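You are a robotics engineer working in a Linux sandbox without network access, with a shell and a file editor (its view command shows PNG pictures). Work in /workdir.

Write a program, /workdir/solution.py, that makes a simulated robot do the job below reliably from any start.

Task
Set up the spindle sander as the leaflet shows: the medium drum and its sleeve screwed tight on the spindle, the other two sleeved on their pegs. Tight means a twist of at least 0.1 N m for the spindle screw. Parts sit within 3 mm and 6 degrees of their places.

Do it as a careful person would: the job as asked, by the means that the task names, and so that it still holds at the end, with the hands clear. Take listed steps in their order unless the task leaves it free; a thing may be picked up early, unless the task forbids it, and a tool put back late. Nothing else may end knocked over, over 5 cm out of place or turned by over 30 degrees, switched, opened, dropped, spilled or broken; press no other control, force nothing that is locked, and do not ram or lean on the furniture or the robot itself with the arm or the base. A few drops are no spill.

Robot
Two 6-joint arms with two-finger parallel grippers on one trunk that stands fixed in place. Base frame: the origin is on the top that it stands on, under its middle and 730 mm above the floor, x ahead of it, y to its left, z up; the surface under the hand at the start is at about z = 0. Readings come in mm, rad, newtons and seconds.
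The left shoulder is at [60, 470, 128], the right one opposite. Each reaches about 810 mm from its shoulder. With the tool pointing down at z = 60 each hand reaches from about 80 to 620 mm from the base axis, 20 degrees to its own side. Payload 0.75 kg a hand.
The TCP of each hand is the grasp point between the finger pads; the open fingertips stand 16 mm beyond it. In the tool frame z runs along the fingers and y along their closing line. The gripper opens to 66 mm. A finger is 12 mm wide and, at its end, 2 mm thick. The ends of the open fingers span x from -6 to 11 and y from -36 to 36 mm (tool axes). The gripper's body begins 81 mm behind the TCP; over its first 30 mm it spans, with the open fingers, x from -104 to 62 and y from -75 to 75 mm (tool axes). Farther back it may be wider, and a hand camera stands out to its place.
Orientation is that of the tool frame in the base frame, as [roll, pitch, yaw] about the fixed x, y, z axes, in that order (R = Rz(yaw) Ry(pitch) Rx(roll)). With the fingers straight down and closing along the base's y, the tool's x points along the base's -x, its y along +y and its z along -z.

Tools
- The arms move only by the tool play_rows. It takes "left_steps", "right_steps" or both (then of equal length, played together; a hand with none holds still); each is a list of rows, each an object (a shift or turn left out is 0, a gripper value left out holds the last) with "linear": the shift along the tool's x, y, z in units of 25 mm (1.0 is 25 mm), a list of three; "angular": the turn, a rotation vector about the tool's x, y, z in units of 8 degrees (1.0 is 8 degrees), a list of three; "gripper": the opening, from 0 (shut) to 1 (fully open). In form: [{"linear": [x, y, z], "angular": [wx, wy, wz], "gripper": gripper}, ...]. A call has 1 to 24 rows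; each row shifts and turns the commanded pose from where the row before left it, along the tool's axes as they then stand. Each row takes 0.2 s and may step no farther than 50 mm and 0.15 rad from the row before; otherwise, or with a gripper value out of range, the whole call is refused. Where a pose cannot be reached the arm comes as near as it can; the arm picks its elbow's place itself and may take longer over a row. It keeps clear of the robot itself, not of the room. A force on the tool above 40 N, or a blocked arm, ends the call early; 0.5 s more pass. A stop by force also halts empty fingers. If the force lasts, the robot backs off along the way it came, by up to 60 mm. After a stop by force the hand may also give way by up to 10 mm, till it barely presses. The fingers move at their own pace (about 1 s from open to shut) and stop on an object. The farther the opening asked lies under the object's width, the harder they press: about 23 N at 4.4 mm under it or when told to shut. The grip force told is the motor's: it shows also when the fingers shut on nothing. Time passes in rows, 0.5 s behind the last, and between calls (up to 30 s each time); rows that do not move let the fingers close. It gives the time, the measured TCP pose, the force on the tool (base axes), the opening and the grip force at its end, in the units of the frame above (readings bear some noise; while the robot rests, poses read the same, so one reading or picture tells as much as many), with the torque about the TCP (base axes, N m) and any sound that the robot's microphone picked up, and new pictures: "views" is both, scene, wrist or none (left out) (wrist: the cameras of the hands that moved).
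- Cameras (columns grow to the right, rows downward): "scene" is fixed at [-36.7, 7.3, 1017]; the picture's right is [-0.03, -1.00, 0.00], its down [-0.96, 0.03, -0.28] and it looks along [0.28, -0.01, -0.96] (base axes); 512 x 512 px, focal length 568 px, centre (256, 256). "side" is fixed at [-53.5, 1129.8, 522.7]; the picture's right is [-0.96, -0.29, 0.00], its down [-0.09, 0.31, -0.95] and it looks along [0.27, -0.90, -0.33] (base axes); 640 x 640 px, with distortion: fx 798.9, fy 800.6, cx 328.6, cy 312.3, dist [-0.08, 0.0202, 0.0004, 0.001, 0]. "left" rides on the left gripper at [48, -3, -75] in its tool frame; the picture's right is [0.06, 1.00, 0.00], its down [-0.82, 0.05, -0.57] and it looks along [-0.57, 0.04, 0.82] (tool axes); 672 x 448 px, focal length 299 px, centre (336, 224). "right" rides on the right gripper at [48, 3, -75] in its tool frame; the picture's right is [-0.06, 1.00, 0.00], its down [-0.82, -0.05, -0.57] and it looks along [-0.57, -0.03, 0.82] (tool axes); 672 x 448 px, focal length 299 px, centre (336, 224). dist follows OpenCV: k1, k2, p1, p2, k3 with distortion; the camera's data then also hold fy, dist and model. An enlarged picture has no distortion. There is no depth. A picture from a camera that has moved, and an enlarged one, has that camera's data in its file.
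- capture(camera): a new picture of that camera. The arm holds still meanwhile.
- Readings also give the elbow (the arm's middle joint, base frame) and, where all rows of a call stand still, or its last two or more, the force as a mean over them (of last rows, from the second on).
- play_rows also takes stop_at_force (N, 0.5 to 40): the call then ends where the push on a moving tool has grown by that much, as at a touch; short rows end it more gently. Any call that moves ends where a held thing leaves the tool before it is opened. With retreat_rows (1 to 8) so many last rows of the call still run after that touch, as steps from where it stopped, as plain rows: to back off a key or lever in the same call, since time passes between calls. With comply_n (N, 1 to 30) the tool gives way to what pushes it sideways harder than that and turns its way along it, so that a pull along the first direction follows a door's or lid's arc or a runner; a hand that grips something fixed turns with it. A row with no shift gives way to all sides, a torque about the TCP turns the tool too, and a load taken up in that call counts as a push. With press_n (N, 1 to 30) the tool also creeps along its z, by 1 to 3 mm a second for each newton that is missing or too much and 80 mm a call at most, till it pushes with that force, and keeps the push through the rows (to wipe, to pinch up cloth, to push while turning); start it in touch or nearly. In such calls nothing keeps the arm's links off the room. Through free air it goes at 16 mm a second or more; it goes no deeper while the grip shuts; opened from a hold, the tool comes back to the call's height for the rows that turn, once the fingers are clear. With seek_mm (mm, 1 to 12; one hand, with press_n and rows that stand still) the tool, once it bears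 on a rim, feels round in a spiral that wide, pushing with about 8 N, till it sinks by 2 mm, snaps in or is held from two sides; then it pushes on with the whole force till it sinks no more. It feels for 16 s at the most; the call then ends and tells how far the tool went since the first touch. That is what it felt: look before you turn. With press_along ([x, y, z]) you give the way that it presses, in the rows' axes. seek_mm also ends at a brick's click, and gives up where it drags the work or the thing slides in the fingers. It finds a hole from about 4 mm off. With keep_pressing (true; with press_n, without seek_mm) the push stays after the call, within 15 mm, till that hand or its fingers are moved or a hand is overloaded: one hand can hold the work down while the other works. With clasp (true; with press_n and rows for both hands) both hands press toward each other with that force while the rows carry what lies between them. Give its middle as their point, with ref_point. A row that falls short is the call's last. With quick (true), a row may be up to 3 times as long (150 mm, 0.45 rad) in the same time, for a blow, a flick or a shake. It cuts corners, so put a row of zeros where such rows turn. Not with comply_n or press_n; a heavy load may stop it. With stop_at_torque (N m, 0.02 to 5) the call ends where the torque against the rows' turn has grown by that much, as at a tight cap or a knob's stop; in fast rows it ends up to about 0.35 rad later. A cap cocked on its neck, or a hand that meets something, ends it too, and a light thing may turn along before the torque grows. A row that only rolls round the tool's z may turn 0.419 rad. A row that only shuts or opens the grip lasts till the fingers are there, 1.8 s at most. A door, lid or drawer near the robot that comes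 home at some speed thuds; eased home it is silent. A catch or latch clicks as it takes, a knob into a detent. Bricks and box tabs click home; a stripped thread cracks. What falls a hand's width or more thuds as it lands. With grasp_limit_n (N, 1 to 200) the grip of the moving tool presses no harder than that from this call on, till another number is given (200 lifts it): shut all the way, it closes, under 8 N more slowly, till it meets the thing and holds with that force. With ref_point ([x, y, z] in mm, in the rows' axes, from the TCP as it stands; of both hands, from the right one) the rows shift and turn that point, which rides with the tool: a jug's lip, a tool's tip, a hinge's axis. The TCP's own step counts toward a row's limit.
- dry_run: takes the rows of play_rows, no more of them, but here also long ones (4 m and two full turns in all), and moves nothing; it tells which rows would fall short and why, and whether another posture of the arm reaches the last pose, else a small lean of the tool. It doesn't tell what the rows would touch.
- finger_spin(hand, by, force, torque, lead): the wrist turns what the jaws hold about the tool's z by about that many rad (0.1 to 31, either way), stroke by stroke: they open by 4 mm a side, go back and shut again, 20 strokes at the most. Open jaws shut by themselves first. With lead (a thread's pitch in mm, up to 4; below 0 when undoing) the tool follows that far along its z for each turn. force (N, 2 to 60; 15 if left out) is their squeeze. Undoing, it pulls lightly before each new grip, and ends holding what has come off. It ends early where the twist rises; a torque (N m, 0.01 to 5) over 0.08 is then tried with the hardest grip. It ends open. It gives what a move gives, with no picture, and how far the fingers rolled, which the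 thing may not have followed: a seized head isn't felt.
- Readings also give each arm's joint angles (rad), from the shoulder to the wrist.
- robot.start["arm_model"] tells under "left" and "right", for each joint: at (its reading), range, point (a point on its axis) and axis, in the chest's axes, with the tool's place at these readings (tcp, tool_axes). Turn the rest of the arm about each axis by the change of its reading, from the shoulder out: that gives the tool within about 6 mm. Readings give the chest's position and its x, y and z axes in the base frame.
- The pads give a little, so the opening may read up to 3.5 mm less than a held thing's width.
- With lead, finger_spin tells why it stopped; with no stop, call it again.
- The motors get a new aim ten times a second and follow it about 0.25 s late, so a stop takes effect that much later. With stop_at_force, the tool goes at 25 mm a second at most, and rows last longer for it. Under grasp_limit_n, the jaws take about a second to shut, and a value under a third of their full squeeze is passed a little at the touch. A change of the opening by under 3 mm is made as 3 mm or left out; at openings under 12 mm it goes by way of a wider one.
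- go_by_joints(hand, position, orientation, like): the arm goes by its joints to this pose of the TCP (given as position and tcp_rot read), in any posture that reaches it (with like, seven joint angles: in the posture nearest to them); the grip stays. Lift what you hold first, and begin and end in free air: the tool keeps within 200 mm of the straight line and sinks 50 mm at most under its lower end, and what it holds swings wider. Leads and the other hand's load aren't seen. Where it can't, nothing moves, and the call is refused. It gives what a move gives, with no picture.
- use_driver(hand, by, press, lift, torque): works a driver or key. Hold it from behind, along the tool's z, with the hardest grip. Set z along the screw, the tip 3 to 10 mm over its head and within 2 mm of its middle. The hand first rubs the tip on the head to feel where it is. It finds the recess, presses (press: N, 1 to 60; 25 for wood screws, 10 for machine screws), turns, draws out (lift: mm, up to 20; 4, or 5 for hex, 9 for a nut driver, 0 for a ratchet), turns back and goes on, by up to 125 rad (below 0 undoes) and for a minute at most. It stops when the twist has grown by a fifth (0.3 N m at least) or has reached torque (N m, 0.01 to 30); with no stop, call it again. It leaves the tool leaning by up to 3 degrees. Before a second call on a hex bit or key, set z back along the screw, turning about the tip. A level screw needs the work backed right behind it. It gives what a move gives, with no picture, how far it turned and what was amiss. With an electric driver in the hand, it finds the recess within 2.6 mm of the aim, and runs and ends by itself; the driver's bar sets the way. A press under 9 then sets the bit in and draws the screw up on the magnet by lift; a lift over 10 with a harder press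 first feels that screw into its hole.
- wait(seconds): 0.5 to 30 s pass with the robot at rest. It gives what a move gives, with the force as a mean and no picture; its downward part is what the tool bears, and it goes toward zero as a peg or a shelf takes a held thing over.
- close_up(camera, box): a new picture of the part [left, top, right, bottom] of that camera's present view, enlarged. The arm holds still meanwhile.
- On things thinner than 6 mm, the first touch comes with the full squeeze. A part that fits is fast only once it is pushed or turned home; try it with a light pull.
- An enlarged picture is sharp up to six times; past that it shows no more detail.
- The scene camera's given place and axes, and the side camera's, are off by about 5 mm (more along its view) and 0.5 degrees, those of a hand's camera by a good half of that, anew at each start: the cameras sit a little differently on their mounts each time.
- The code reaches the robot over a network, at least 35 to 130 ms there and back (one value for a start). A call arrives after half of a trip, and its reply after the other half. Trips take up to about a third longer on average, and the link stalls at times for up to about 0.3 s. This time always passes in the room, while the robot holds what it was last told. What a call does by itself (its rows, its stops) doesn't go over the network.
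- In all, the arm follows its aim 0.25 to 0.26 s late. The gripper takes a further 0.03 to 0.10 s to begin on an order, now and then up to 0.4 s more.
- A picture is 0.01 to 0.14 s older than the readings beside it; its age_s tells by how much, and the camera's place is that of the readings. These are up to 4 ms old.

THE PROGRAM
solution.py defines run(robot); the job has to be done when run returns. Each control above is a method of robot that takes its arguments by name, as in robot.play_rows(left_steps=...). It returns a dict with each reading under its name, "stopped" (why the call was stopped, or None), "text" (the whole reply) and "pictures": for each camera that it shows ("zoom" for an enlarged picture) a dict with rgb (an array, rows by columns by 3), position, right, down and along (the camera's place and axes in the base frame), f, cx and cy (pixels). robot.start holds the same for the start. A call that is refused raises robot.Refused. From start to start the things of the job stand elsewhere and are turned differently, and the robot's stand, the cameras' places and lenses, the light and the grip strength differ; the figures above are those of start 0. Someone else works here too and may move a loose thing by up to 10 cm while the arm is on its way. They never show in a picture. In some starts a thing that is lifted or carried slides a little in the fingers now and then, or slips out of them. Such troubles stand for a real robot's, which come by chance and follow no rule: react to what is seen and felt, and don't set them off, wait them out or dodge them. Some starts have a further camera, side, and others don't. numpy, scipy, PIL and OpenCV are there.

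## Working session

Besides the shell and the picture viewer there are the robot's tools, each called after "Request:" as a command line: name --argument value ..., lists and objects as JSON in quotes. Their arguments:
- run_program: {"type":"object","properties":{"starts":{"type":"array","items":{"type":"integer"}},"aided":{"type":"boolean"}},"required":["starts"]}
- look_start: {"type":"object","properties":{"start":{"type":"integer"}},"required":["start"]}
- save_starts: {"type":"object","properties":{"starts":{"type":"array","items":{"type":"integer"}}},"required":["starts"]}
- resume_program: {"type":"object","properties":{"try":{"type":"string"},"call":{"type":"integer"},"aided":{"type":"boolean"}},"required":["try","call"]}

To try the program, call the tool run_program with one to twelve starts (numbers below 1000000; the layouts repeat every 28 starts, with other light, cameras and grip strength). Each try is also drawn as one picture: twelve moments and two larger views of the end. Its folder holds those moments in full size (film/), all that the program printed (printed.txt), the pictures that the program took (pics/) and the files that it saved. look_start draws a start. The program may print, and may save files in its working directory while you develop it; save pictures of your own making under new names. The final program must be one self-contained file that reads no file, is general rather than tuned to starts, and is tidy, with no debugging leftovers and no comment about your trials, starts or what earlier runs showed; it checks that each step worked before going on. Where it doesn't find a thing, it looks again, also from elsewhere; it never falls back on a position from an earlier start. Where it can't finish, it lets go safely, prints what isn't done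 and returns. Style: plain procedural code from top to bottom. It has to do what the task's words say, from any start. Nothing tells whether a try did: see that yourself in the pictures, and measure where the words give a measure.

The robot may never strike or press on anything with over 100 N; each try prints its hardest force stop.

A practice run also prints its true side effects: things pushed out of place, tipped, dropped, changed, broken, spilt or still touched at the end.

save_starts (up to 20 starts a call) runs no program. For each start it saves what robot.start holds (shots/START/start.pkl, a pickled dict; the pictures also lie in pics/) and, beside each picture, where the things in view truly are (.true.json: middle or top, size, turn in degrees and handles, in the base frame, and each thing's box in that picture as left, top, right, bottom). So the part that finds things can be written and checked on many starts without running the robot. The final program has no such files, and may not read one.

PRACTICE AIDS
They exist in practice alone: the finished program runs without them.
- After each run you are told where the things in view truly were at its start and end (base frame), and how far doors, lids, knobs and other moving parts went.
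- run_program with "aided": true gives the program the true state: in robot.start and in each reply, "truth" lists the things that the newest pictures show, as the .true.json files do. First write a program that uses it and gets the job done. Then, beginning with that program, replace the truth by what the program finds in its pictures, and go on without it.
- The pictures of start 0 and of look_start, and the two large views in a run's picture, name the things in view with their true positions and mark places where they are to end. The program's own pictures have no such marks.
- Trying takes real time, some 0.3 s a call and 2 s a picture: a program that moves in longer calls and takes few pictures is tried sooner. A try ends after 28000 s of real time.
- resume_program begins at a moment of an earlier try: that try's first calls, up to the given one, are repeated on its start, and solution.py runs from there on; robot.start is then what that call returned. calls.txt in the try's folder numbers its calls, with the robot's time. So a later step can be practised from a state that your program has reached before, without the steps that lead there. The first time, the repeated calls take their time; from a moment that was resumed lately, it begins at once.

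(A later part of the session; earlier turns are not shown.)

View /workdir/v/m.png

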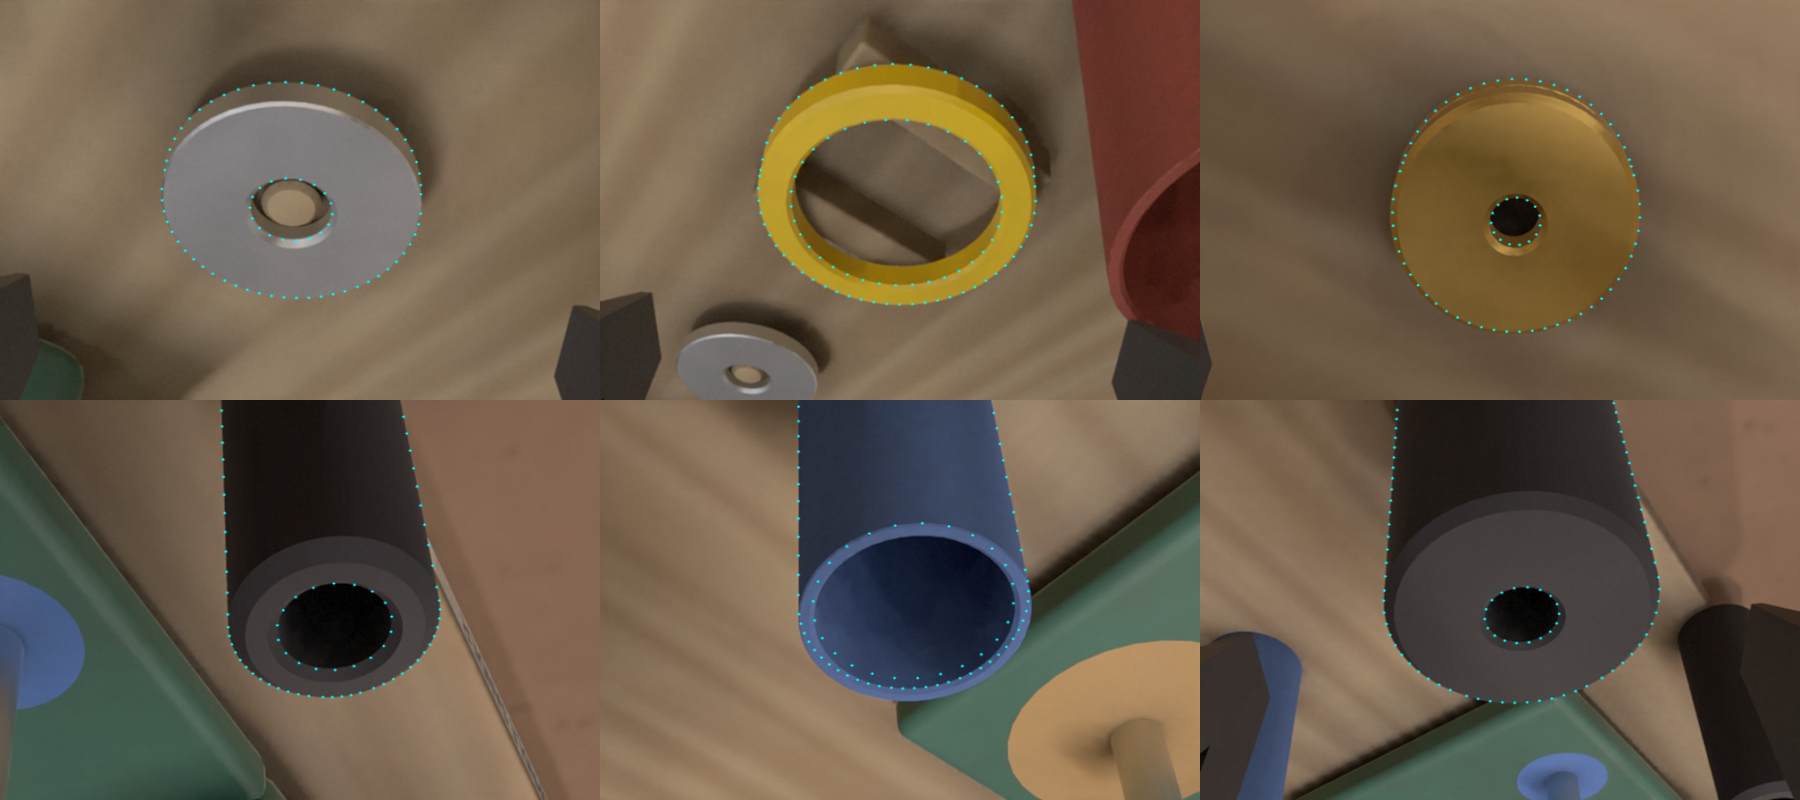

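```bash
cd /workdir && ls -la . src dev && cat src/a_const.py src/b_geom.py
```

```text
.:
total 68
drwxr-xr-x  9 agent agent 4096 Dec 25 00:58 .
drwxr-xr-x 22 root  root  4096 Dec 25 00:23 ..
-rw-r--r--  1 agent agent  723 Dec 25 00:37 chk.py
drwxr-xr-x  2 agent agent 4096 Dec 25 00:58 dev
-rw-r--r--  1 agent agent  245 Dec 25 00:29 insp.py
-rw-r--r--  1 agent agent  649 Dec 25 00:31 m.py
-rw-r--r--  1 agent agent  382 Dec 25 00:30 mont.py
drwxr-xr-x  2 agent agent 4096 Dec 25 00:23 pics
drwxr-xr-x  8 agent agent 4096 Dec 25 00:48 runs
drwxr-xr-x 30 agent agent 4096 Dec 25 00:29 shots
-rw-r--r--  1 agent agent 5188 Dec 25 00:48 solution.py
drwxr-xr-x  2 agent agent 4096 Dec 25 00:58 src
drwxr-xr-x  3 agent agent 4096 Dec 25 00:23 start0
-rw-r--r--  1 agent agent 1344 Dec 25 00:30 tab.py
drwxr-xr-x  2 agent agent 4096 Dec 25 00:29 v

dev:
total 170364
drwxr-xr-x 2 agent agent     4096 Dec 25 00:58 .
drwxr-xr-x 9 agent agent     4096 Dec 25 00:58 ..
-rw-r--r-- 1 agent agent      807 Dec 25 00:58 dbg.py
-rw-r--r-- 1 agent agent     1869 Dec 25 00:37 e1.py
-rw-r--r-- 1 agent agent     1552 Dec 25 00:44 e2.py
-rw-r--r-- 1 agent agent     2333 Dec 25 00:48 e3.py
-rw-r--r-- 1 agent agent     4823 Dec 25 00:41 ef.py
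-rw-r--r-- 1 agent agent 87188345 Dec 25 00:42 g1.pkl
-rw-r--r-- 1 agent agent      829 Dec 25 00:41 g1.py
-rw-r--r-- 1 agent agent 87188345 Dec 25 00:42 g2.pkl
-rw-r--r-- 1 agent agent     1073 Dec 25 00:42 g2.py
-rw-r--r-- 1 agent agent     1389 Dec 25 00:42 g3.py
-rw-r--r-- 1 agent agent     2601 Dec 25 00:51 g4.py
-rw-r--r-- 1 agent agent     1326 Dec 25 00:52 g5.py
-rw-r--r-- 1 agent agent     1378 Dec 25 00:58 g6.py
-rw-r--r-- 1 agent agent     2855 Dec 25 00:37 k.py
-rw-r--r-- 1 agent agent      879 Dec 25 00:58 lib.py

src:
total 32
drwxr-xr-x 2 agent agent  4096 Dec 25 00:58 .
drwxr-xr-x 9 agent agent  4096 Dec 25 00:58 ..
-rw-r--r-- 1 agent agent  3271 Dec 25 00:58 a_const.py
-rw-r--r-- 1 agent agent  3044 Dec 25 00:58 b_geom.py
-rw-r--r-- 1 agent agent 13851 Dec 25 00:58 c_edges.py
"""Sets up the spindle sander as its leaflet shows.

The scene camera maps the bench. Each arm is then calibrated against the sander, and every part is
picked and fitted by matching its known outline in the hand's camera. Lengths are in mm and angles in
rad. A pose is a 4 x 4 matrix in the base frame. A part's origin is the middle of its lower end, with z
along its axis. The sander's origin is where the spindle meets the table's top, with x toward the pegs.
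"""
from types import SimpleNamespace as Record

import cv2
import numpy as np
from scipy.optimize import least_squares
from scipy.spatial.transform import Rotation

UP = np.array([0.0, 0.0, 1.0])
DEG = np.pi / 180

# The arms.
HANDS = ('left', 'right')
SIDE = {'left': 1, 'right': -1}
SHOULDER = {'left': np.array([60.0, 470.0, 128.0]), 'right': np.array([60.0, -470.0, 128.0])}
UPPER_ARM, FOREARM, HAND_LENGTH, ELBOW_BEND = 305.94, 300.0, 199.7, 0.1974
JOINT_LOW = np.array([-1.6, -1.2, 0.42, -2.6, 0.3, -2.95])
JOINT_HIGH = np.array([2.2, 1.15, 2.8, 2.6, 2.12, 2.95])
FULL_OPENING = 66.0
FINGER_TIP = np.array([3.0, 0.0, 16.2])

# The sander.
TABLE_HALF = (85.0, 80.0)
HOLE_RADIUS, HOLE_FLOOR = 31.0, -8.0
SPINDLE_RADIUS, SPINDLE_TOP = 6.35, 70.5
PLATE_TOP, PLATE_END, PLATE_HALF, SANDER_FOOT = -55.0, 180.0, 69.5, -69.5
LARGE_PEG, SMALL_PEG, PEG_TOP = (138.5, 32.5), (138.5, -45.2), -6.0
LARGE_PAD, SMALL_PAD = 30.4, 17.3

# The board that the things stand on.
BOARD_HALF, BOARD_TOP = (160.0, 400.0), 12.0

# The parts: outer and bore radius, height, chamfers, seat on the sander and the level at which they enter.
PARTS = {
    'washer': Record(r=21.5, bore=6.9, h=5.0, rim=0.5, mouth=0.8, colour='steel',
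                     seat=(0, 0, HOLE_FLOOR), entry=SPINDLE_TOP),
    'medium drum': Record(r=19.05, bore=6.9, h=70.0, rim=2.0, mouth=1.0, colour='black',
                          seat=(0, 0, HOLE_FLOOR + 5), entry=SPINDLE_TOP),
    'medium sleeve': Record(r=21.5, bore=19.6, h=69.0, rim=0.3, mouth=0.4, colour='red',
                            seat=(0, 0, HOLE_FLOOR + 5), entry=SPINDLE_TOP - 3),
    'throat ring': Record(r=30.0, bore=23.0, h=8.0, rim=0.8, mouth=0.8, colour='yellow',
                          seat=(0, 0, HOLE_FLOOR), entry=SPINDLE_TOP - 3),
    'clamp disc': Record(r=17.0, bore=3.4, h=9.0, rim=0.8, mouth=0.8, colour='brass',
                         seat=(0, 0, HOLE_FLOOR + 75), entry=SPINDLE_TOP),
    'screw': Record(r=5.5, bore=0.0, h=24.0, rim=0.7, mouth=0.0, colour='steel',
                    seat=(0, 0, HOLE_FLOOR + 64), entry=HOLE_FLOOR + 84),
    'large drum': Record(r=25.4, bore=6.9, h=70.0, rim=2.0, mouth=1.0, colour='black',
                         seat=(*LARGE_PEG, PLATE_TOP), entry=PEG_TOP),
    'small drum': Record(r=12.7, bore=6.9, h=70.0, rim=2.0, mouth=1.0, colour='black',
                         seat=(*SMALL_PEG, PLATE_TOP), entry=PEG_TOP),
    'large sleeve': Record(r=27.85, bore=25.95, h=69.0, rim=0.3, mouth=0.4, colour='brown',
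                           seat=(*LARGE_PEG, PLATE_TOP), entry=PLATE_TOP + 70),
    'small sleeve': Record(r=15.15, bore=13.25, h=69.0, rim=0.3, mouth=0.4, colour='blue',
                           seat=(*SMALL_PEG, PLATE_TOP), entry=PLATE_TOP + 70),
}
SHANK_RADIUS, SHANK_LENGTH, THREAD_LEAD = 2.9, 20.0, 1.0


# ---------------------------------------------------------------- poses and kinematics

def turn(vector):
    return cv2.Rodrigues(np.asarray(vector, float))[0]


def turn_vector(matrix):
    return Rotation.from_matrix(matrix).as_rotvec()


def frame(axes=np.eye(3), origin=(0, 0, 0)):
    pose = np.eye(4)
    pose[:3, :3], pose[:3, 3] = axes, origin
    return pose


def invert(pose):
    return frame(pose[:3, :3].T, -pose[:3, :3].T @ pose[:3, 3])


def nudge(step):
    """The pose of a small shift and turn, given as six numbers."""
    return frame(turn(step[3:6]), step[:3])


def shifted(pose, shift):
    return frame(pose[:3, :3], pose[:3, 3] + shift)


def carry(pose, points):
    return np.asarray(points, float) @ pose[:3, :3].T + pose[:3, 3]


def unit(vector):
    return vector / (np.linalg.norm(vector, axis=-1, keepdims=True) + 1e-12)


def angle_between(a, b):
    return np.arccos(np.clip(unit(a) @ unit(b), -1, 1))


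def swing(a, b):
    """The shortest turn that takes direction a to direction b."""
    return turn(unit(np.cross(a, b) + [1e-9, 0, 0]) * angle_between(a, b))


def about_z(angle):
    c, s = np.cos(angle), np.sin(angle)
    return np.array([[c, -s, 0], [s, c, 0], [0, 0, 1]])


def about_y(angle):
    c, s = np.cos(angle), np.sin(angle)
    return np.array([[c, 0, s], [0, 1, 0], [-s, 0, c]])


def pointing_down(heading, lean=0.0):
    """Tool axes with the camera looking toward the heading and the fingers leaning the same way."""
    return about_z(heading) @ about_y(np.pi - lean)


def elbow_of(hand, q):
    return SHOULDER[hand] + about_z(-SIDE[hand] * q[0]) @ about_y(q[1] + ELBOW_BEND) @ (UPPER_ARM * UP)


def tool_of(hand, q):
    s = -SIDE[hand]
    forearm = about_z(s * q[0]) @ about_y(q[1] + q[2])
    axes = forearm @ about_z(s * q[3]) @ about_y(q[4]) @ about_z(s * q[5])
    return frame(axes, elbow_of(hand, q) + FOREARM * forearm[:, 2] + HAND_LENGTH * axes[:, 2])


def joints_of(hand, tool):
    """Joint angles for a tool pose, elbow up; the arm is stretched toward a pose that is too far."""
    s = -SIDE[hand]
    wrist = tool[:3, 3] - HAND_LENGTH * tool[:3, 2] - SHOULDER[hand]
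    span = np.clip(np.linalg.norm(wrist), 50, UPPER_ARM + FOREARM - 1e-6)
    heading = np.arctan2(wrist[1], wrist[0])
    upper = np.arctan2(np.hypot(wrist[0], wrist[1]), wrist[2]) - np.arccos(
        (UPPER_ARM ** 2 + span ** 2 - FOREARM ** 2) / (2 * UPPER_ARM * span))
    bend = np.arccos((span ** 2 - UPPER_ARM ** 2 - FOREARM ** 2) / (2 * UPPER_ARM * FOREARM))
    m = (about_z(heading) @ about_y(upper + bend)).T @ tool[:3, :3]
    return np.array([s * heading, upper - ELBOW_BEND, bend + ELBOW_BEND, s * np.arctan2(m[1, 2], m[0, 2]),
                     np.arccos(np.clip(m[2, 2], -1, 1)), s * np.arctan2(m[2, 1], -m[2, 0])])


def joint_room(q):
    """How far the joint nearest to its limit is from it."""
    return min((q - JOINT_LOW).min(), (JOINT_HIGH - q).min())


def heading_from(hand, point):
    return np.arctan2(point[1] - SHOULDER[hand][1], point[0] - SHOULDER[hand][0])
```

```bash
cd /workdir && cat src/c_edges.py && cat dev/lib.py dev/dbg.py && cat dev/k.py
```

```text
# ---------------------------------------------------------------- outlines: rows of point and tangent

def line_edges(a, b, count):
    a, b = np.array(a, float), np.array(b, float)
    steps = (np.arange(count)[:, None] + 0.5) / count
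    return np.c_[a + steps * (b - a), np.tile(unit(b - a), (count, 1))]


def circle_edges(centre, radius, count):
    angles = (np.arange(count) + 0.5) * 2 * np.pi / count
    c, s = np.cos(angles), np.sin(angles)
    return np.c_[centre + radius * np.c_[c, s, 0 * c], -s, c, 0 * c]


def flank_edges(centre, radius, low, high, eye, count):
    """The two straight sides of an upright cylinder as they show from the eye."""
    dx, dy = eye[0] - centre[0], eye[1] - centre[1]
    if np.hypot(dx, dy) < radius + 1:
        return np.zeros((0, 6))
    angles = np.arctan2(dy, dx) + np.array([-1, 1]) * np.arccos(radius / np.hypot(dx, dy))
    feet = np.array(centre[:2]) + radius * np.c_[np.cos(angles), np.sin(angles)]
    return np.vstack([line_edges([*foot, low], [*foot, high], count) for foot in feet])


def behind_cylinder(points, eye, radius, low, high):
    """Which points an upright cylinder about the z axis hides from the eye."""
    ray = eye - points
    rise = np.where(np.abs(ray[:, 2]) < 1e-6, 1e-6, ray[:, 2])
    ends = np.sort(np.c_[low - points[:, 2], high - points[:, 2]] / rise[:, None], axis=1)
    first, last = np.maximum(ends[:, 0], 0), np.minimum(ends[:, 1], 1)
    nearest = -(points[:, :2] * ray[:, :2]).sum(1) / ((ray[:, :2] ** 2).sum(1) + 1e-9)
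    closest = points[:, :2] + np.clip(nearest, first, last)[:, None] * ray[:, :2]
    return (first < last) & (np.linalg.norm(closest, axis=1) < radius)


def rim_edges(profile, eye, count):
    """Where the circles of a turned profile, given as (radius, z) corners, are outline from the eye."""
    profile = np.array(profile, float)
    faces = np.diff(profile, axis=0)
    found = []
    for (radius, z), before, after in zip(profile[1:-1], faces[:-1], faces[1:]):
        edges = circle_edges([0, 0, z], radius, count)
        ray = eye - edges[:, :3]
        outward = (ray[:, :2] * edges[:, :2]).sum(1) / radius
        facing = [face[1] * outward - face[0] * ray[:, 2] for face in (before, after)]
        found.append(edges[facing[0] * facing[1] < 0])
    return np.vstack(found)


def screw_edges(eye):
    part = PARTS['screw']
    shank = np.vstack([rim_edges([(0, 0), (SHANK_RADIUS - part.rim, 0), (SHANK_RADIUS, part.rim),
                                  (SHANK_RADIUS, SHANK_LENGTH)], eye, 24),
                       flank_edges((0, 0), SHANK_RADIUS, 1, SHANK_LENGTH - 0.5, eye, 16)])
    head = np.vstack([rim_edges([(0, SHANK_LENGTH), (part.r, SHANK_LENGTH), (part.r, part.h - 1.3),
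                                 (part.r - 1.3, part.h), (0, part.h)], eye, 28),
                      flank_edges((0, 0), part.r, SHANK_LENGTH, part.h - 1.3, eye, 2)])
    return np.vstack([shank[~behind_cylinder(shank[:, :3], eye, part.r + 0.2, SHANK_LENGTH, part.h)],
                      head[~behind_cylinder(head[:, :3], eye, SHANK_RADIUS + 0.2, 0, SHANK_LENGTH)]])


def part_edges(name, eye):
    """A part's outline and the mouth of its bore as they show from the eye, in the part's frame."""
    if name == 'screw':
        return screw_edges(eye)
    p = PARTS[name]
    edges = [rim_edges([(0, 0), (p.r - p.rim, 0), (p.r, p.rim), (p.r, p.h - p.rim), (p.r - p.rim, p.h), (0, p.h)],
                       eye, 56),
             flank_edges((0, 0), p.r, p.rim, p.h - p.rim, eye, max(1, int(p.h / 4)))]
    if not -5 < eye[2] < p.h + 5:
        edges.append(circle_edges([0, 0, p.h - p.mouth if eye[2] > 0 else p.mouth], p.bore, int(12 + p.bore)))
    return np.vstack(edges)


def sander_edges(eye, fitted=()):
    """The sander's sharp edges that show from the eye while the named parts are on it."""
    a, b = TABLE_HALF
    edges = []
    for s in (-1, 1):
        z = HOLE_FLOOR if s * eye[0] > a else 0
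        edges.append(line_edges([s * a, -b, z], [s * a, b, z], 24))
        z = HOLE_FLOOR if s * eye[1] > b else 0
        edges.append(line_edges([-a, s * b, z], [a, s * b, z], 24))
    hole = circle_edges([0, 0, 0], HOLE_RADIUS, 44)
    edges.append(hole[((eye[:2] - hole[:, :2]) * hole[:, :2]).sum(1) > -HOLE_RADIUS * 35])
    if 'medium drum' not in fitted:
        edges.append(circle_edges([0, 0, SPINDLE_TOP - 0.5], 3.15, 14))
    low = [circle_edges([*LARGE_PEG, PLATE_TOP], LARGE_PAD, 36), circle_edges([*SMALL_PEG, PLATE_TOP], SMALL_PAD, 26)]
    if eye[0] < PLATE_END:
        low.append(line_edges([PLATE_END, -62, PLATE_TOP - 1], [PLATE_END, 62, PLATE_TOP - 1], 14))
    for s in (-1, 1):
        if s * eye[1] < PLATE_HALF:
            low.append(line_edges([90, s * PLATE_HALF, PLATE_TOP - 1], [172, s * PLATE_HALF, PLATE_TOP - 1], 9))
    low = np.vstack(low)
    through = low[:, :2] + (eye[:2] - low[:, :2]) * (HOLE_FLOOR / 2 - low[:, 2:3]) / (eye[2] - low[:, 2:3])
    edges = np.vstack(edges + [low[(np.abs(through) > np.add(TABLE_HALF, 4)).any(1)]])
    posts = [((0, 0), SPINDLE_RADIUS, HOLE_FLOOR, SPINDLE_TOP - 3), (LARGE_PEG, SPINDLE_RADIUS, PLATE_TOP, PEG_TOP),
             (SMALL_PEG, SPINDLE_RADIUS, PLATE_TOP, PEG_TOP)]
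    posts += [(p.seat[:2], p.r, p.seat[2], p.seat[2] + p.h) for p in map(PARTS.get, fitted) if p.h > 30]
    for (x, y), radius, bottom, top in posts:
        edges = edges[~behind_cylinder(edges[:, :3] - [x, y, 0], eye - [x, y, 0], radius + 1, bottom, top)]
    return edges


def finger_corners(opening, side):
    """The line that bounds a finger in its hand's camera: outer edge, tip and inner edge, in tool axes."""
    y = opening / 2 + np.array([15.9, 1.1, 0, 0, 3.5])
    return np.c_[[13.6, 8, 8, -2, -14.4], side * y, [-13.6, 16.4, 16.4, 16.2, -18.8]]


def finger_edges(opening):
    corners = [finger_corners(opening, side) for side in (-1, 1)]
    return np.vstack([line_edges(c[i], c[i + 1], count) for c in corners for i, count in ((0, 14), (2, 8), (3, 14))])


# ---------------------------------------------------------------- matching outlines to pictures

def project(pic, points):
    """Pixels of points given in the camera's frame."""
    return points[..., :2] / np.maximum(points[..., 2:], 1e-3) * pic.f + pic.centre


def project_edges(pic, pose, edges):
    """Pixels and unit tangents of a thing's edges, for its pose in the camera's frame."""
    pixels = project(pic, carry(pose, edges[:, :3]))
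    return pixels, unit(project(pic, carry(pose, edges[:, :3] + 0.1 * edges[:, 3:])) - pixels)


def in_sight(pic, points, held=True):
    """Which points, in the camera's frame, lie in the picture and behind neither fingers nor held part."""
    pixels = np.round(np.clip(project(pic, points), -1e4, 1e4)).astype(int)
    rows, columns = pic.free.shape
    seen = (points[:, 2] > 20) & (pixels >= 0).all(1) & (pixels < [columns, rows]).all(1)
    seen[seen] = pic.free[pixels[seen, 1], pixels[seen, 0]]
    if held and pic.held is not None:
        part, back = PARTS[pic.held[0]], invert(pic.held[1])
        seen &= ~behind_cylinder(carry(back, points), back[:3, 3], part.r + 1.5, -1, part.h + 1)
    return seen


def visible_edges(pic, pose, outline, held=True):
    edges = outline(invert(pose)[:3, 3])
    return edges[in_sight(pic, carry(pose, edges[:, :3]), held)]


def sample(image, pixels):
    return cv2.remap(image, pixels.astype(np.float32), None, cv2.INTER_LINEAR, borderMode=cv2.BORDER_REPLICATE)


def search_across(pic, pixels, tangents, reach):
    """For each pixel the normal, the way along it to the clearest colour step, and that step's size."""
    normals = tangents[:, ::-1] * [1, -1]
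    offsets = np.arange(-reach - 1.5, reach + 1.6, 0.5)
    grid = pixels[:, None] + offsets[None, :, None] * normals[:, None]
    profile = sum(sample(pic.image, grid + k * tangents[:, None]) for k in (-1.2, 0, 1.2)) / 3
    step = np.linalg.norm(profile[:, 4:] - profile[:, :-4], axis=2)
    before, here, after = step[:, :-2], step[:, 1:-1], step[:, 2:]
    offsets = offsets[3:-3]
    peaks = here * (here >= before) * (here >= after)
    best = np.argmax(np.sqrt(peaks) * np.exp(-0.5 * (offsets / reach) ** 2), axis=1)
    a, b, c, size = (values[np.arange(len(best)), best] for values in (before, here, after, peaks))
    return normals, offsets[best] + 0.25 * np.clip((a - c) / np.minimum(a - 2 * b + c, -1e-6), -1, 1), size


def fit_outline(pic, pose, outline, doubt, reaches=(6, 4, 3, 2), held=True):
    """Refines a pose in the camera's frame. doubt gives the leeway of its six numbers, in its own axes.

    Returns the pose, the share of the visible outline that lies on an edge, and how many points do.
    """
    start, share, count = pose, 0.0, 0
    stiffness = np.diag(1 / np.square(doubt))
    for reach in reaches:
        edges = visible_edges(pic, pose, outline, held)
        if len(edges) < 12:
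            return pose, 0.0, 0
        pixels, tangents = project_edges(pic, pose, edges)
        normals, offsets, size = search_across(pic, pixels, tangents, reach)
        goal = (pixels * normals).sum(1) + offsets
        trust = np.clip((size - 3) / 12, 0, 1)
        for width in (reach / 2, reach / 3, reach / 4, reach / 4):
            points = carry(pose, edges[:, :3])
            miss = (project(pic, points) * normals).sum(1) - goal
            depth = points[:, 2:]
            slope = np.c_[normals, -(points[:, :2] * normals).sum(1) / depth[:, 0]] * pic.f / depth @ pose[:3, :3]
            jacobian = np.c_[slope, np.cross(edges[:, :3], slope)]
            weight = trust / (1 + (miss / width) ** 2) ** 2
            strayed = invert(start) @ pose
            pull = stiffness @ np.r_[strayed[:3, 3], turn_vector(strayed[:3, :3])]
            pose = pose @ nudge(-np.linalg.solve(jacobian.T @ (weight[:, None] * jacobian) + stiffness,
                                                 jacobian.T @ (weight * miss) + pull))
        count = int(((np.abs(miss) < 1.0) & (size > 5)).sum())
        share = count / len(edges)
    return pose, share, count


def edge_maps(pic):
    """For eight directions, how clearly the picture shows an edge that runs that way."""
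    if pic.maps is None:
        image = cv2.GaussianBlur(pic.image, (0, 0), 1.2)
        across, down = cv2.Sobel(image, -1, 1, 0) / 8, cv2.Sobel(image, -1, 0, 1) / 8
        xx, xy, yy = (across * across).sum(2), (across * down).sum(2), (down * down).sum(2)
        slopes = [np.sqrt(np.maximum(s * s * xx - 2 * s * c * xy + c * c * yy, 0))
                  for c, s in zip(np.cos(np.arange(8) * np.pi / 8), np.sin(np.arange(8) * np.pi / 8))]
        maps = np.array([np.clip(slopes[i] - slopes[(i + 4) % 8] - 0.5, 0, None) for i in range(8)], np.float32)
        pic.maps = np.pad(maps / (maps + 3) * pic.free, ((0, 0), (1, 1), (1, 1)))
    return pic.maps


def edge_support(pic, pixels, tangents, shifts):
    """The mean edge clarity under the pixels for each of the shifts."""
    maps = edge_maps(pic)
    way = np.round(np.arctan2(tangents[:, 1], tangents[:, 0]) / np.pi * 8).astype(int) % 8
    at = np.round(pixels).astype(int)[None] + shifts[:, None] + 1
    columns, rows = np.clip(at[..., 0], 0, maps.shape[2] - 1), np.clip(at[..., 1], 0, maps.shape[1] - 1)
    return maps[way[None], rows, columns].mean(1)


def slide_outline(pic, poses, outline, reach, held=True):
    """Slides each candidate pose over the picture by up to reach pixels; returns the best match."""
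    steps = np.arange(-(reach // 2) * 2, reach + 1, 2).astype(int)
    shifts = np.stack(np.meshgrid(steps, steps), -1).reshape(-1, 2)
    best, found = -1.0, poses[0]
    for pose in poses:
        edges = visible_edges(pic, pose, outline, held)
        if len(edges) < 12:
            continue
        support = edge_support(pic, *project_edges(pic, pose, edges), shifts)
        support *= 1 - 0.1 * (shifts ** 2).sum(1) / reach ** 2
        if support.max() > best:
            middle = carry(pose, edges[:, :3].mean(0))
            moved = middle + np.append(shifts[support.argmax()] * middle[2] / pic.f, 0)
            best, found = support.max(), shifted(pose, moved - middle)
    return found


def variants(pose, centre, scales=(1,), turns=((0, 0, 0),)):
    """A pose moved along the line of sight to its centre and turned about that centre, in its own axes."""
    middle = carry(pose, centre)
    return [shifted(pose @ frame(turn(v), centre - turn(v) @ centre), (scale - 1) * middle)
            for scale in scales for v in turns]


def as_picture(raw):
    """A picture ready for matching, with its camera's pose as told."""
    u, _, v = np.linalg.svd(np.array([raw['right'], raw['down'], raw['along']], float).T)
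    rgb = np.ascontiguousarray(raw['rgb'])
    free = np.zeros(rgb.shape[:2], bool)
    free[3:-3, 3:-3] = True
    gain = np.clip(110 / max(np.percentile(rgb, 70), 1), 1, 2.5)
    return Record(rgb=rgb, image=cv2.GaussianBlur(rgb.astype(np.float32), (0, 0), 0.7) * np.float32(gain),
                  f=raw['f'], centre=np.array([raw['cx'], raw['cy']]) - 0.5, view=frame(u @ v, raw['position']),
                  free=free, held=None, maps=None)


def mask_fingers(pic, mount, opening):
    mask = np.zeros(pic.free.shape, np.uint8)
    for side in (-1, 1):
        c = project(pic, carry(invert(mount), finger_corners(opening, side)))
        below = c[4] + 8 * (c[4] - c[3])
        polygon = np.vstack([c, below, [side * 6000, below[1]], [side * 6000, c[0, 1]]])
        cv2.fillPoly(mask, [polygon.round().astype(np.int32)], 1)
    margin = 2 * int(2 + pic.f / 200) + 1
    pic.free &= cv2.dilate(mask, np.ones((margin, margin), np.uint8)) == 0


def nominal_mount(hand):
    s = SIDE[hand]
    u, _, v = np.linalg.svd(np.array([[0.0597 * s, 0.9982, 0], [-0.8167, 0.0488 * s, -0.575],
                                      [-0.574, 0.0343 * s, 0.818]]).T)
    return frame(u @ v, [47.5, -3.0 * s, -75.3])
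import glob,pickle,sys,json
for f in sorted(glob.glob('/workdir/src/*.py'))+['/workdir/dev/dbg.py']: exec(compile(open(f).read(),f,'exec'))
def grid(ims,n,w=None):
    if w: ims=[cv2.resize(i,(w,w*i.shape[0]//i.shape[1]),interpolation=cv2.INTER_AREA) for i in ims]
    H=max(i.shape[0] for i in ims); W=max(i.shape[1] for i in ims)
    ims=[np.pad(i,((0,H-i.shape[0]),(0,W-i.shape[1]),(0,0))) for i in ims]
    ims=ims+[ims[0]*0]*(-len(ims)%n)
    cv2.imwrite('/workdir/v/m.png',np.vstack([np.hstack(ims[i:i+n]) for i in range(0,len(ims),n)])[...,::-1])
TN={'washer':'bottom washer','medium drum':'medium rubber drum','medium sleeve':'medium sanding sleeve','throat ring':'throat ring','clamp disc':'clamp disc','screw':'spindle screw','large drum':'large rubber drum','small drum':'small rubber drum','large sleeve':'large sanding sleeve','small sleeve':'small sanding sleeve'}


def overlay(pic, items, scale=1):
    im = cv2.resize(np.clip(255 * (pic.rgb / 255.) ** 0.75, 0, 255).astype(np.uint8), None, fx=scale, fy=scale, interpolation=cv2.INTER_CUBIC)
    for k, (pose, outline, held) in enumerate(items):
        e = visible_edges(pic, pose, outline, held)
        for u in project(pic, carry(pose, e[:, :3])):
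            cv2.circle(im, (int(((u[0] + .5) * scale - .5) * 16), int(((u[1] + .5) * scale - .5) * 16)), 14, [(0, 255, 255), (255, 0, 255), (0, 255, 0)][k % 3], -1, cv2.LINE_AA, 4)
    return im


DBG = Record(n=0)
np.set_printoptions(precision=2, suppress=True, linewidth=170)


def show(tag, pic, items):
    DBG.n += 1
    cv2.imwrite('d%03d_%s.jpg' % (DBG.n, tag.replace(' ', '_')), overlay(pic, items)[..., ::-1], [cv2.IMWRITE_JPEG_QUALITY, 90])
    return DBG.n
import numpy as np, cv2, pickle, time
from scipy.spatial.transform import Rotation as Rot
np.set_printoptions(precision=2,suppress=True,linewidth=170)
def rot(v): return cv2.Rodrigues(np.asarray(v,float))[0]
def rotvec(R): return Rot.from_matrix(R).as_rotvec()
def frame(R=np.eye(3),p=(0,0,0)):
    T=np.eye(4); T[:3,:3]=R; T[:3,3]=p; return T
inv=np.linalg.inv
def pose(r,h): return frame(Rot.from_euler('xyz',r[h+'_tcp_rot']).as_matrix(), r[h+'_position'])
def cam(p):
    R=np.array([p['right'],p['down'],p['along']],float).T; u,_,v=np.linalg.svd(R); return frame(u@v,p['position'])
def down(yaw,lean=0):
    return rot([0,0,np.radians(yaw)])@np.diag([-1.,1,-1])@rot([0,-np.radians(lean),0])
L1,L2,L3,BEND=305.94,300.,199.7,0.1974
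SH={'left':np.array([60,470,128.]),'right':np.array([60,-470,128.])}
SG={'left':-1,'right':1}
LO=np.array([-3.054,-1.815,0.035,-3.054,-1.833,-3.054]); HI=np.array([3.054,1.222,3.107,3.054,2.199,3.054])
def Rz(a): return rot([0,0,a])
def Ry(a): return rot([0,a,0])
def fk(h,q,full=False):
    s=SG[h]; A=Rz(s*q[0]); e=SH[h]+A@Ry(q[1]+BEND)@[0,0,L1]; B=A@Ry(q[1]+q[2]); w=e+B@[0,0,L2]
    C=B@Rz(s*q[3])@Ry(q[4]); R=C@Rz(s*q[5])
    T=frame(R,w+L3*R[:,2])
    if full: return T,[(np.array([0,0,s]),SH[h]),(A[:,1],SH[h]),(A[:,1],e),(s*B[:,2],w),(C[:,1],w),(s*C[:,2],w)]
    return T
def ik(h,T):
    s=SG[h]; w=T[:3,3]-L3*T[:3,2]-SH[h]; d=np.linalg.norm(w)
    if d>L1+L2-1: return None
    hd=np.arctan2(w[1],w[0]); a=np.arctan2(np.hypot(w[0],w[1]),w[2])
    q1=a-np.arccos((L1*L1+d*d-L2*L2)/(2*L1*d))-BEND; q2=np.pi-np.arccos((L1*L1+L2*L2-d*d)/(2*L1*L2))+BEND
    M=(Rz(hd)@Ry(q1+q2)).T@T[:3,:3]
    return np.array([s*hd,q1,q2,s*np.arctan2(M[1,2],M[0,2]),np.arccos(M[2,2]),s*np.arctan2(M[2,1],-M[2,0])])
def ok(h,T,m=0.1):
    q=ik(h,T); return q is not None and (q>LO+m).all() and (q<HI-m).all() and q[2]>0.45
def joints(r,h): return np.delete(np.array(r[h+'_joint angles']),2)
class Bot:
    def __init__(s,robot):
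        s.r=robot; s.cmd={h:pose(robot.start,h) for h in SH}; s.log=[]; s.last=robot.start
    def go(s,h,T,g=None,step=30,show=False,**kw):
        T0=s.cmd[h]; R0,p0=T0[:3,:3],T0[:3,3]; R,p=T[:3,:3],T[:3,3]
        w=rotvec(R0.T@R)
        n=max(1,int(np.ceil(max(np.linalg.norm(p-p0)/step,np.linalg.norm(w)/0.14))))
        rows=[]
        for i in range(n):
            row={'linear':list((R0@rot(w*i/n)).T@(p-p0)/n/25),'angular':list(np.degrees(w)/n/8)}
            if g is not None: row['gripper']=g
            rows.append(row)
        for i in range(0,n,24): r=s.r.play_rows(**{h+'_steps':rows[i:i+24]},**kw)
        s.cmd[h]=T.copy(); M=pose(r,h); s.last=r
        if show or r['stopped']: print(h,'t',r['t'],'cmd',p,'err',M[:3,3]-p,'rot',np.degrees(rotvec(M[:3,:3]@R.T)),'F',r[h+'_wrist_force'],r[h+'_torque'],'w',r[h+'_grip_width'],r['stopped'])
        s.log.append((h,T.copy(),r)); return r
```

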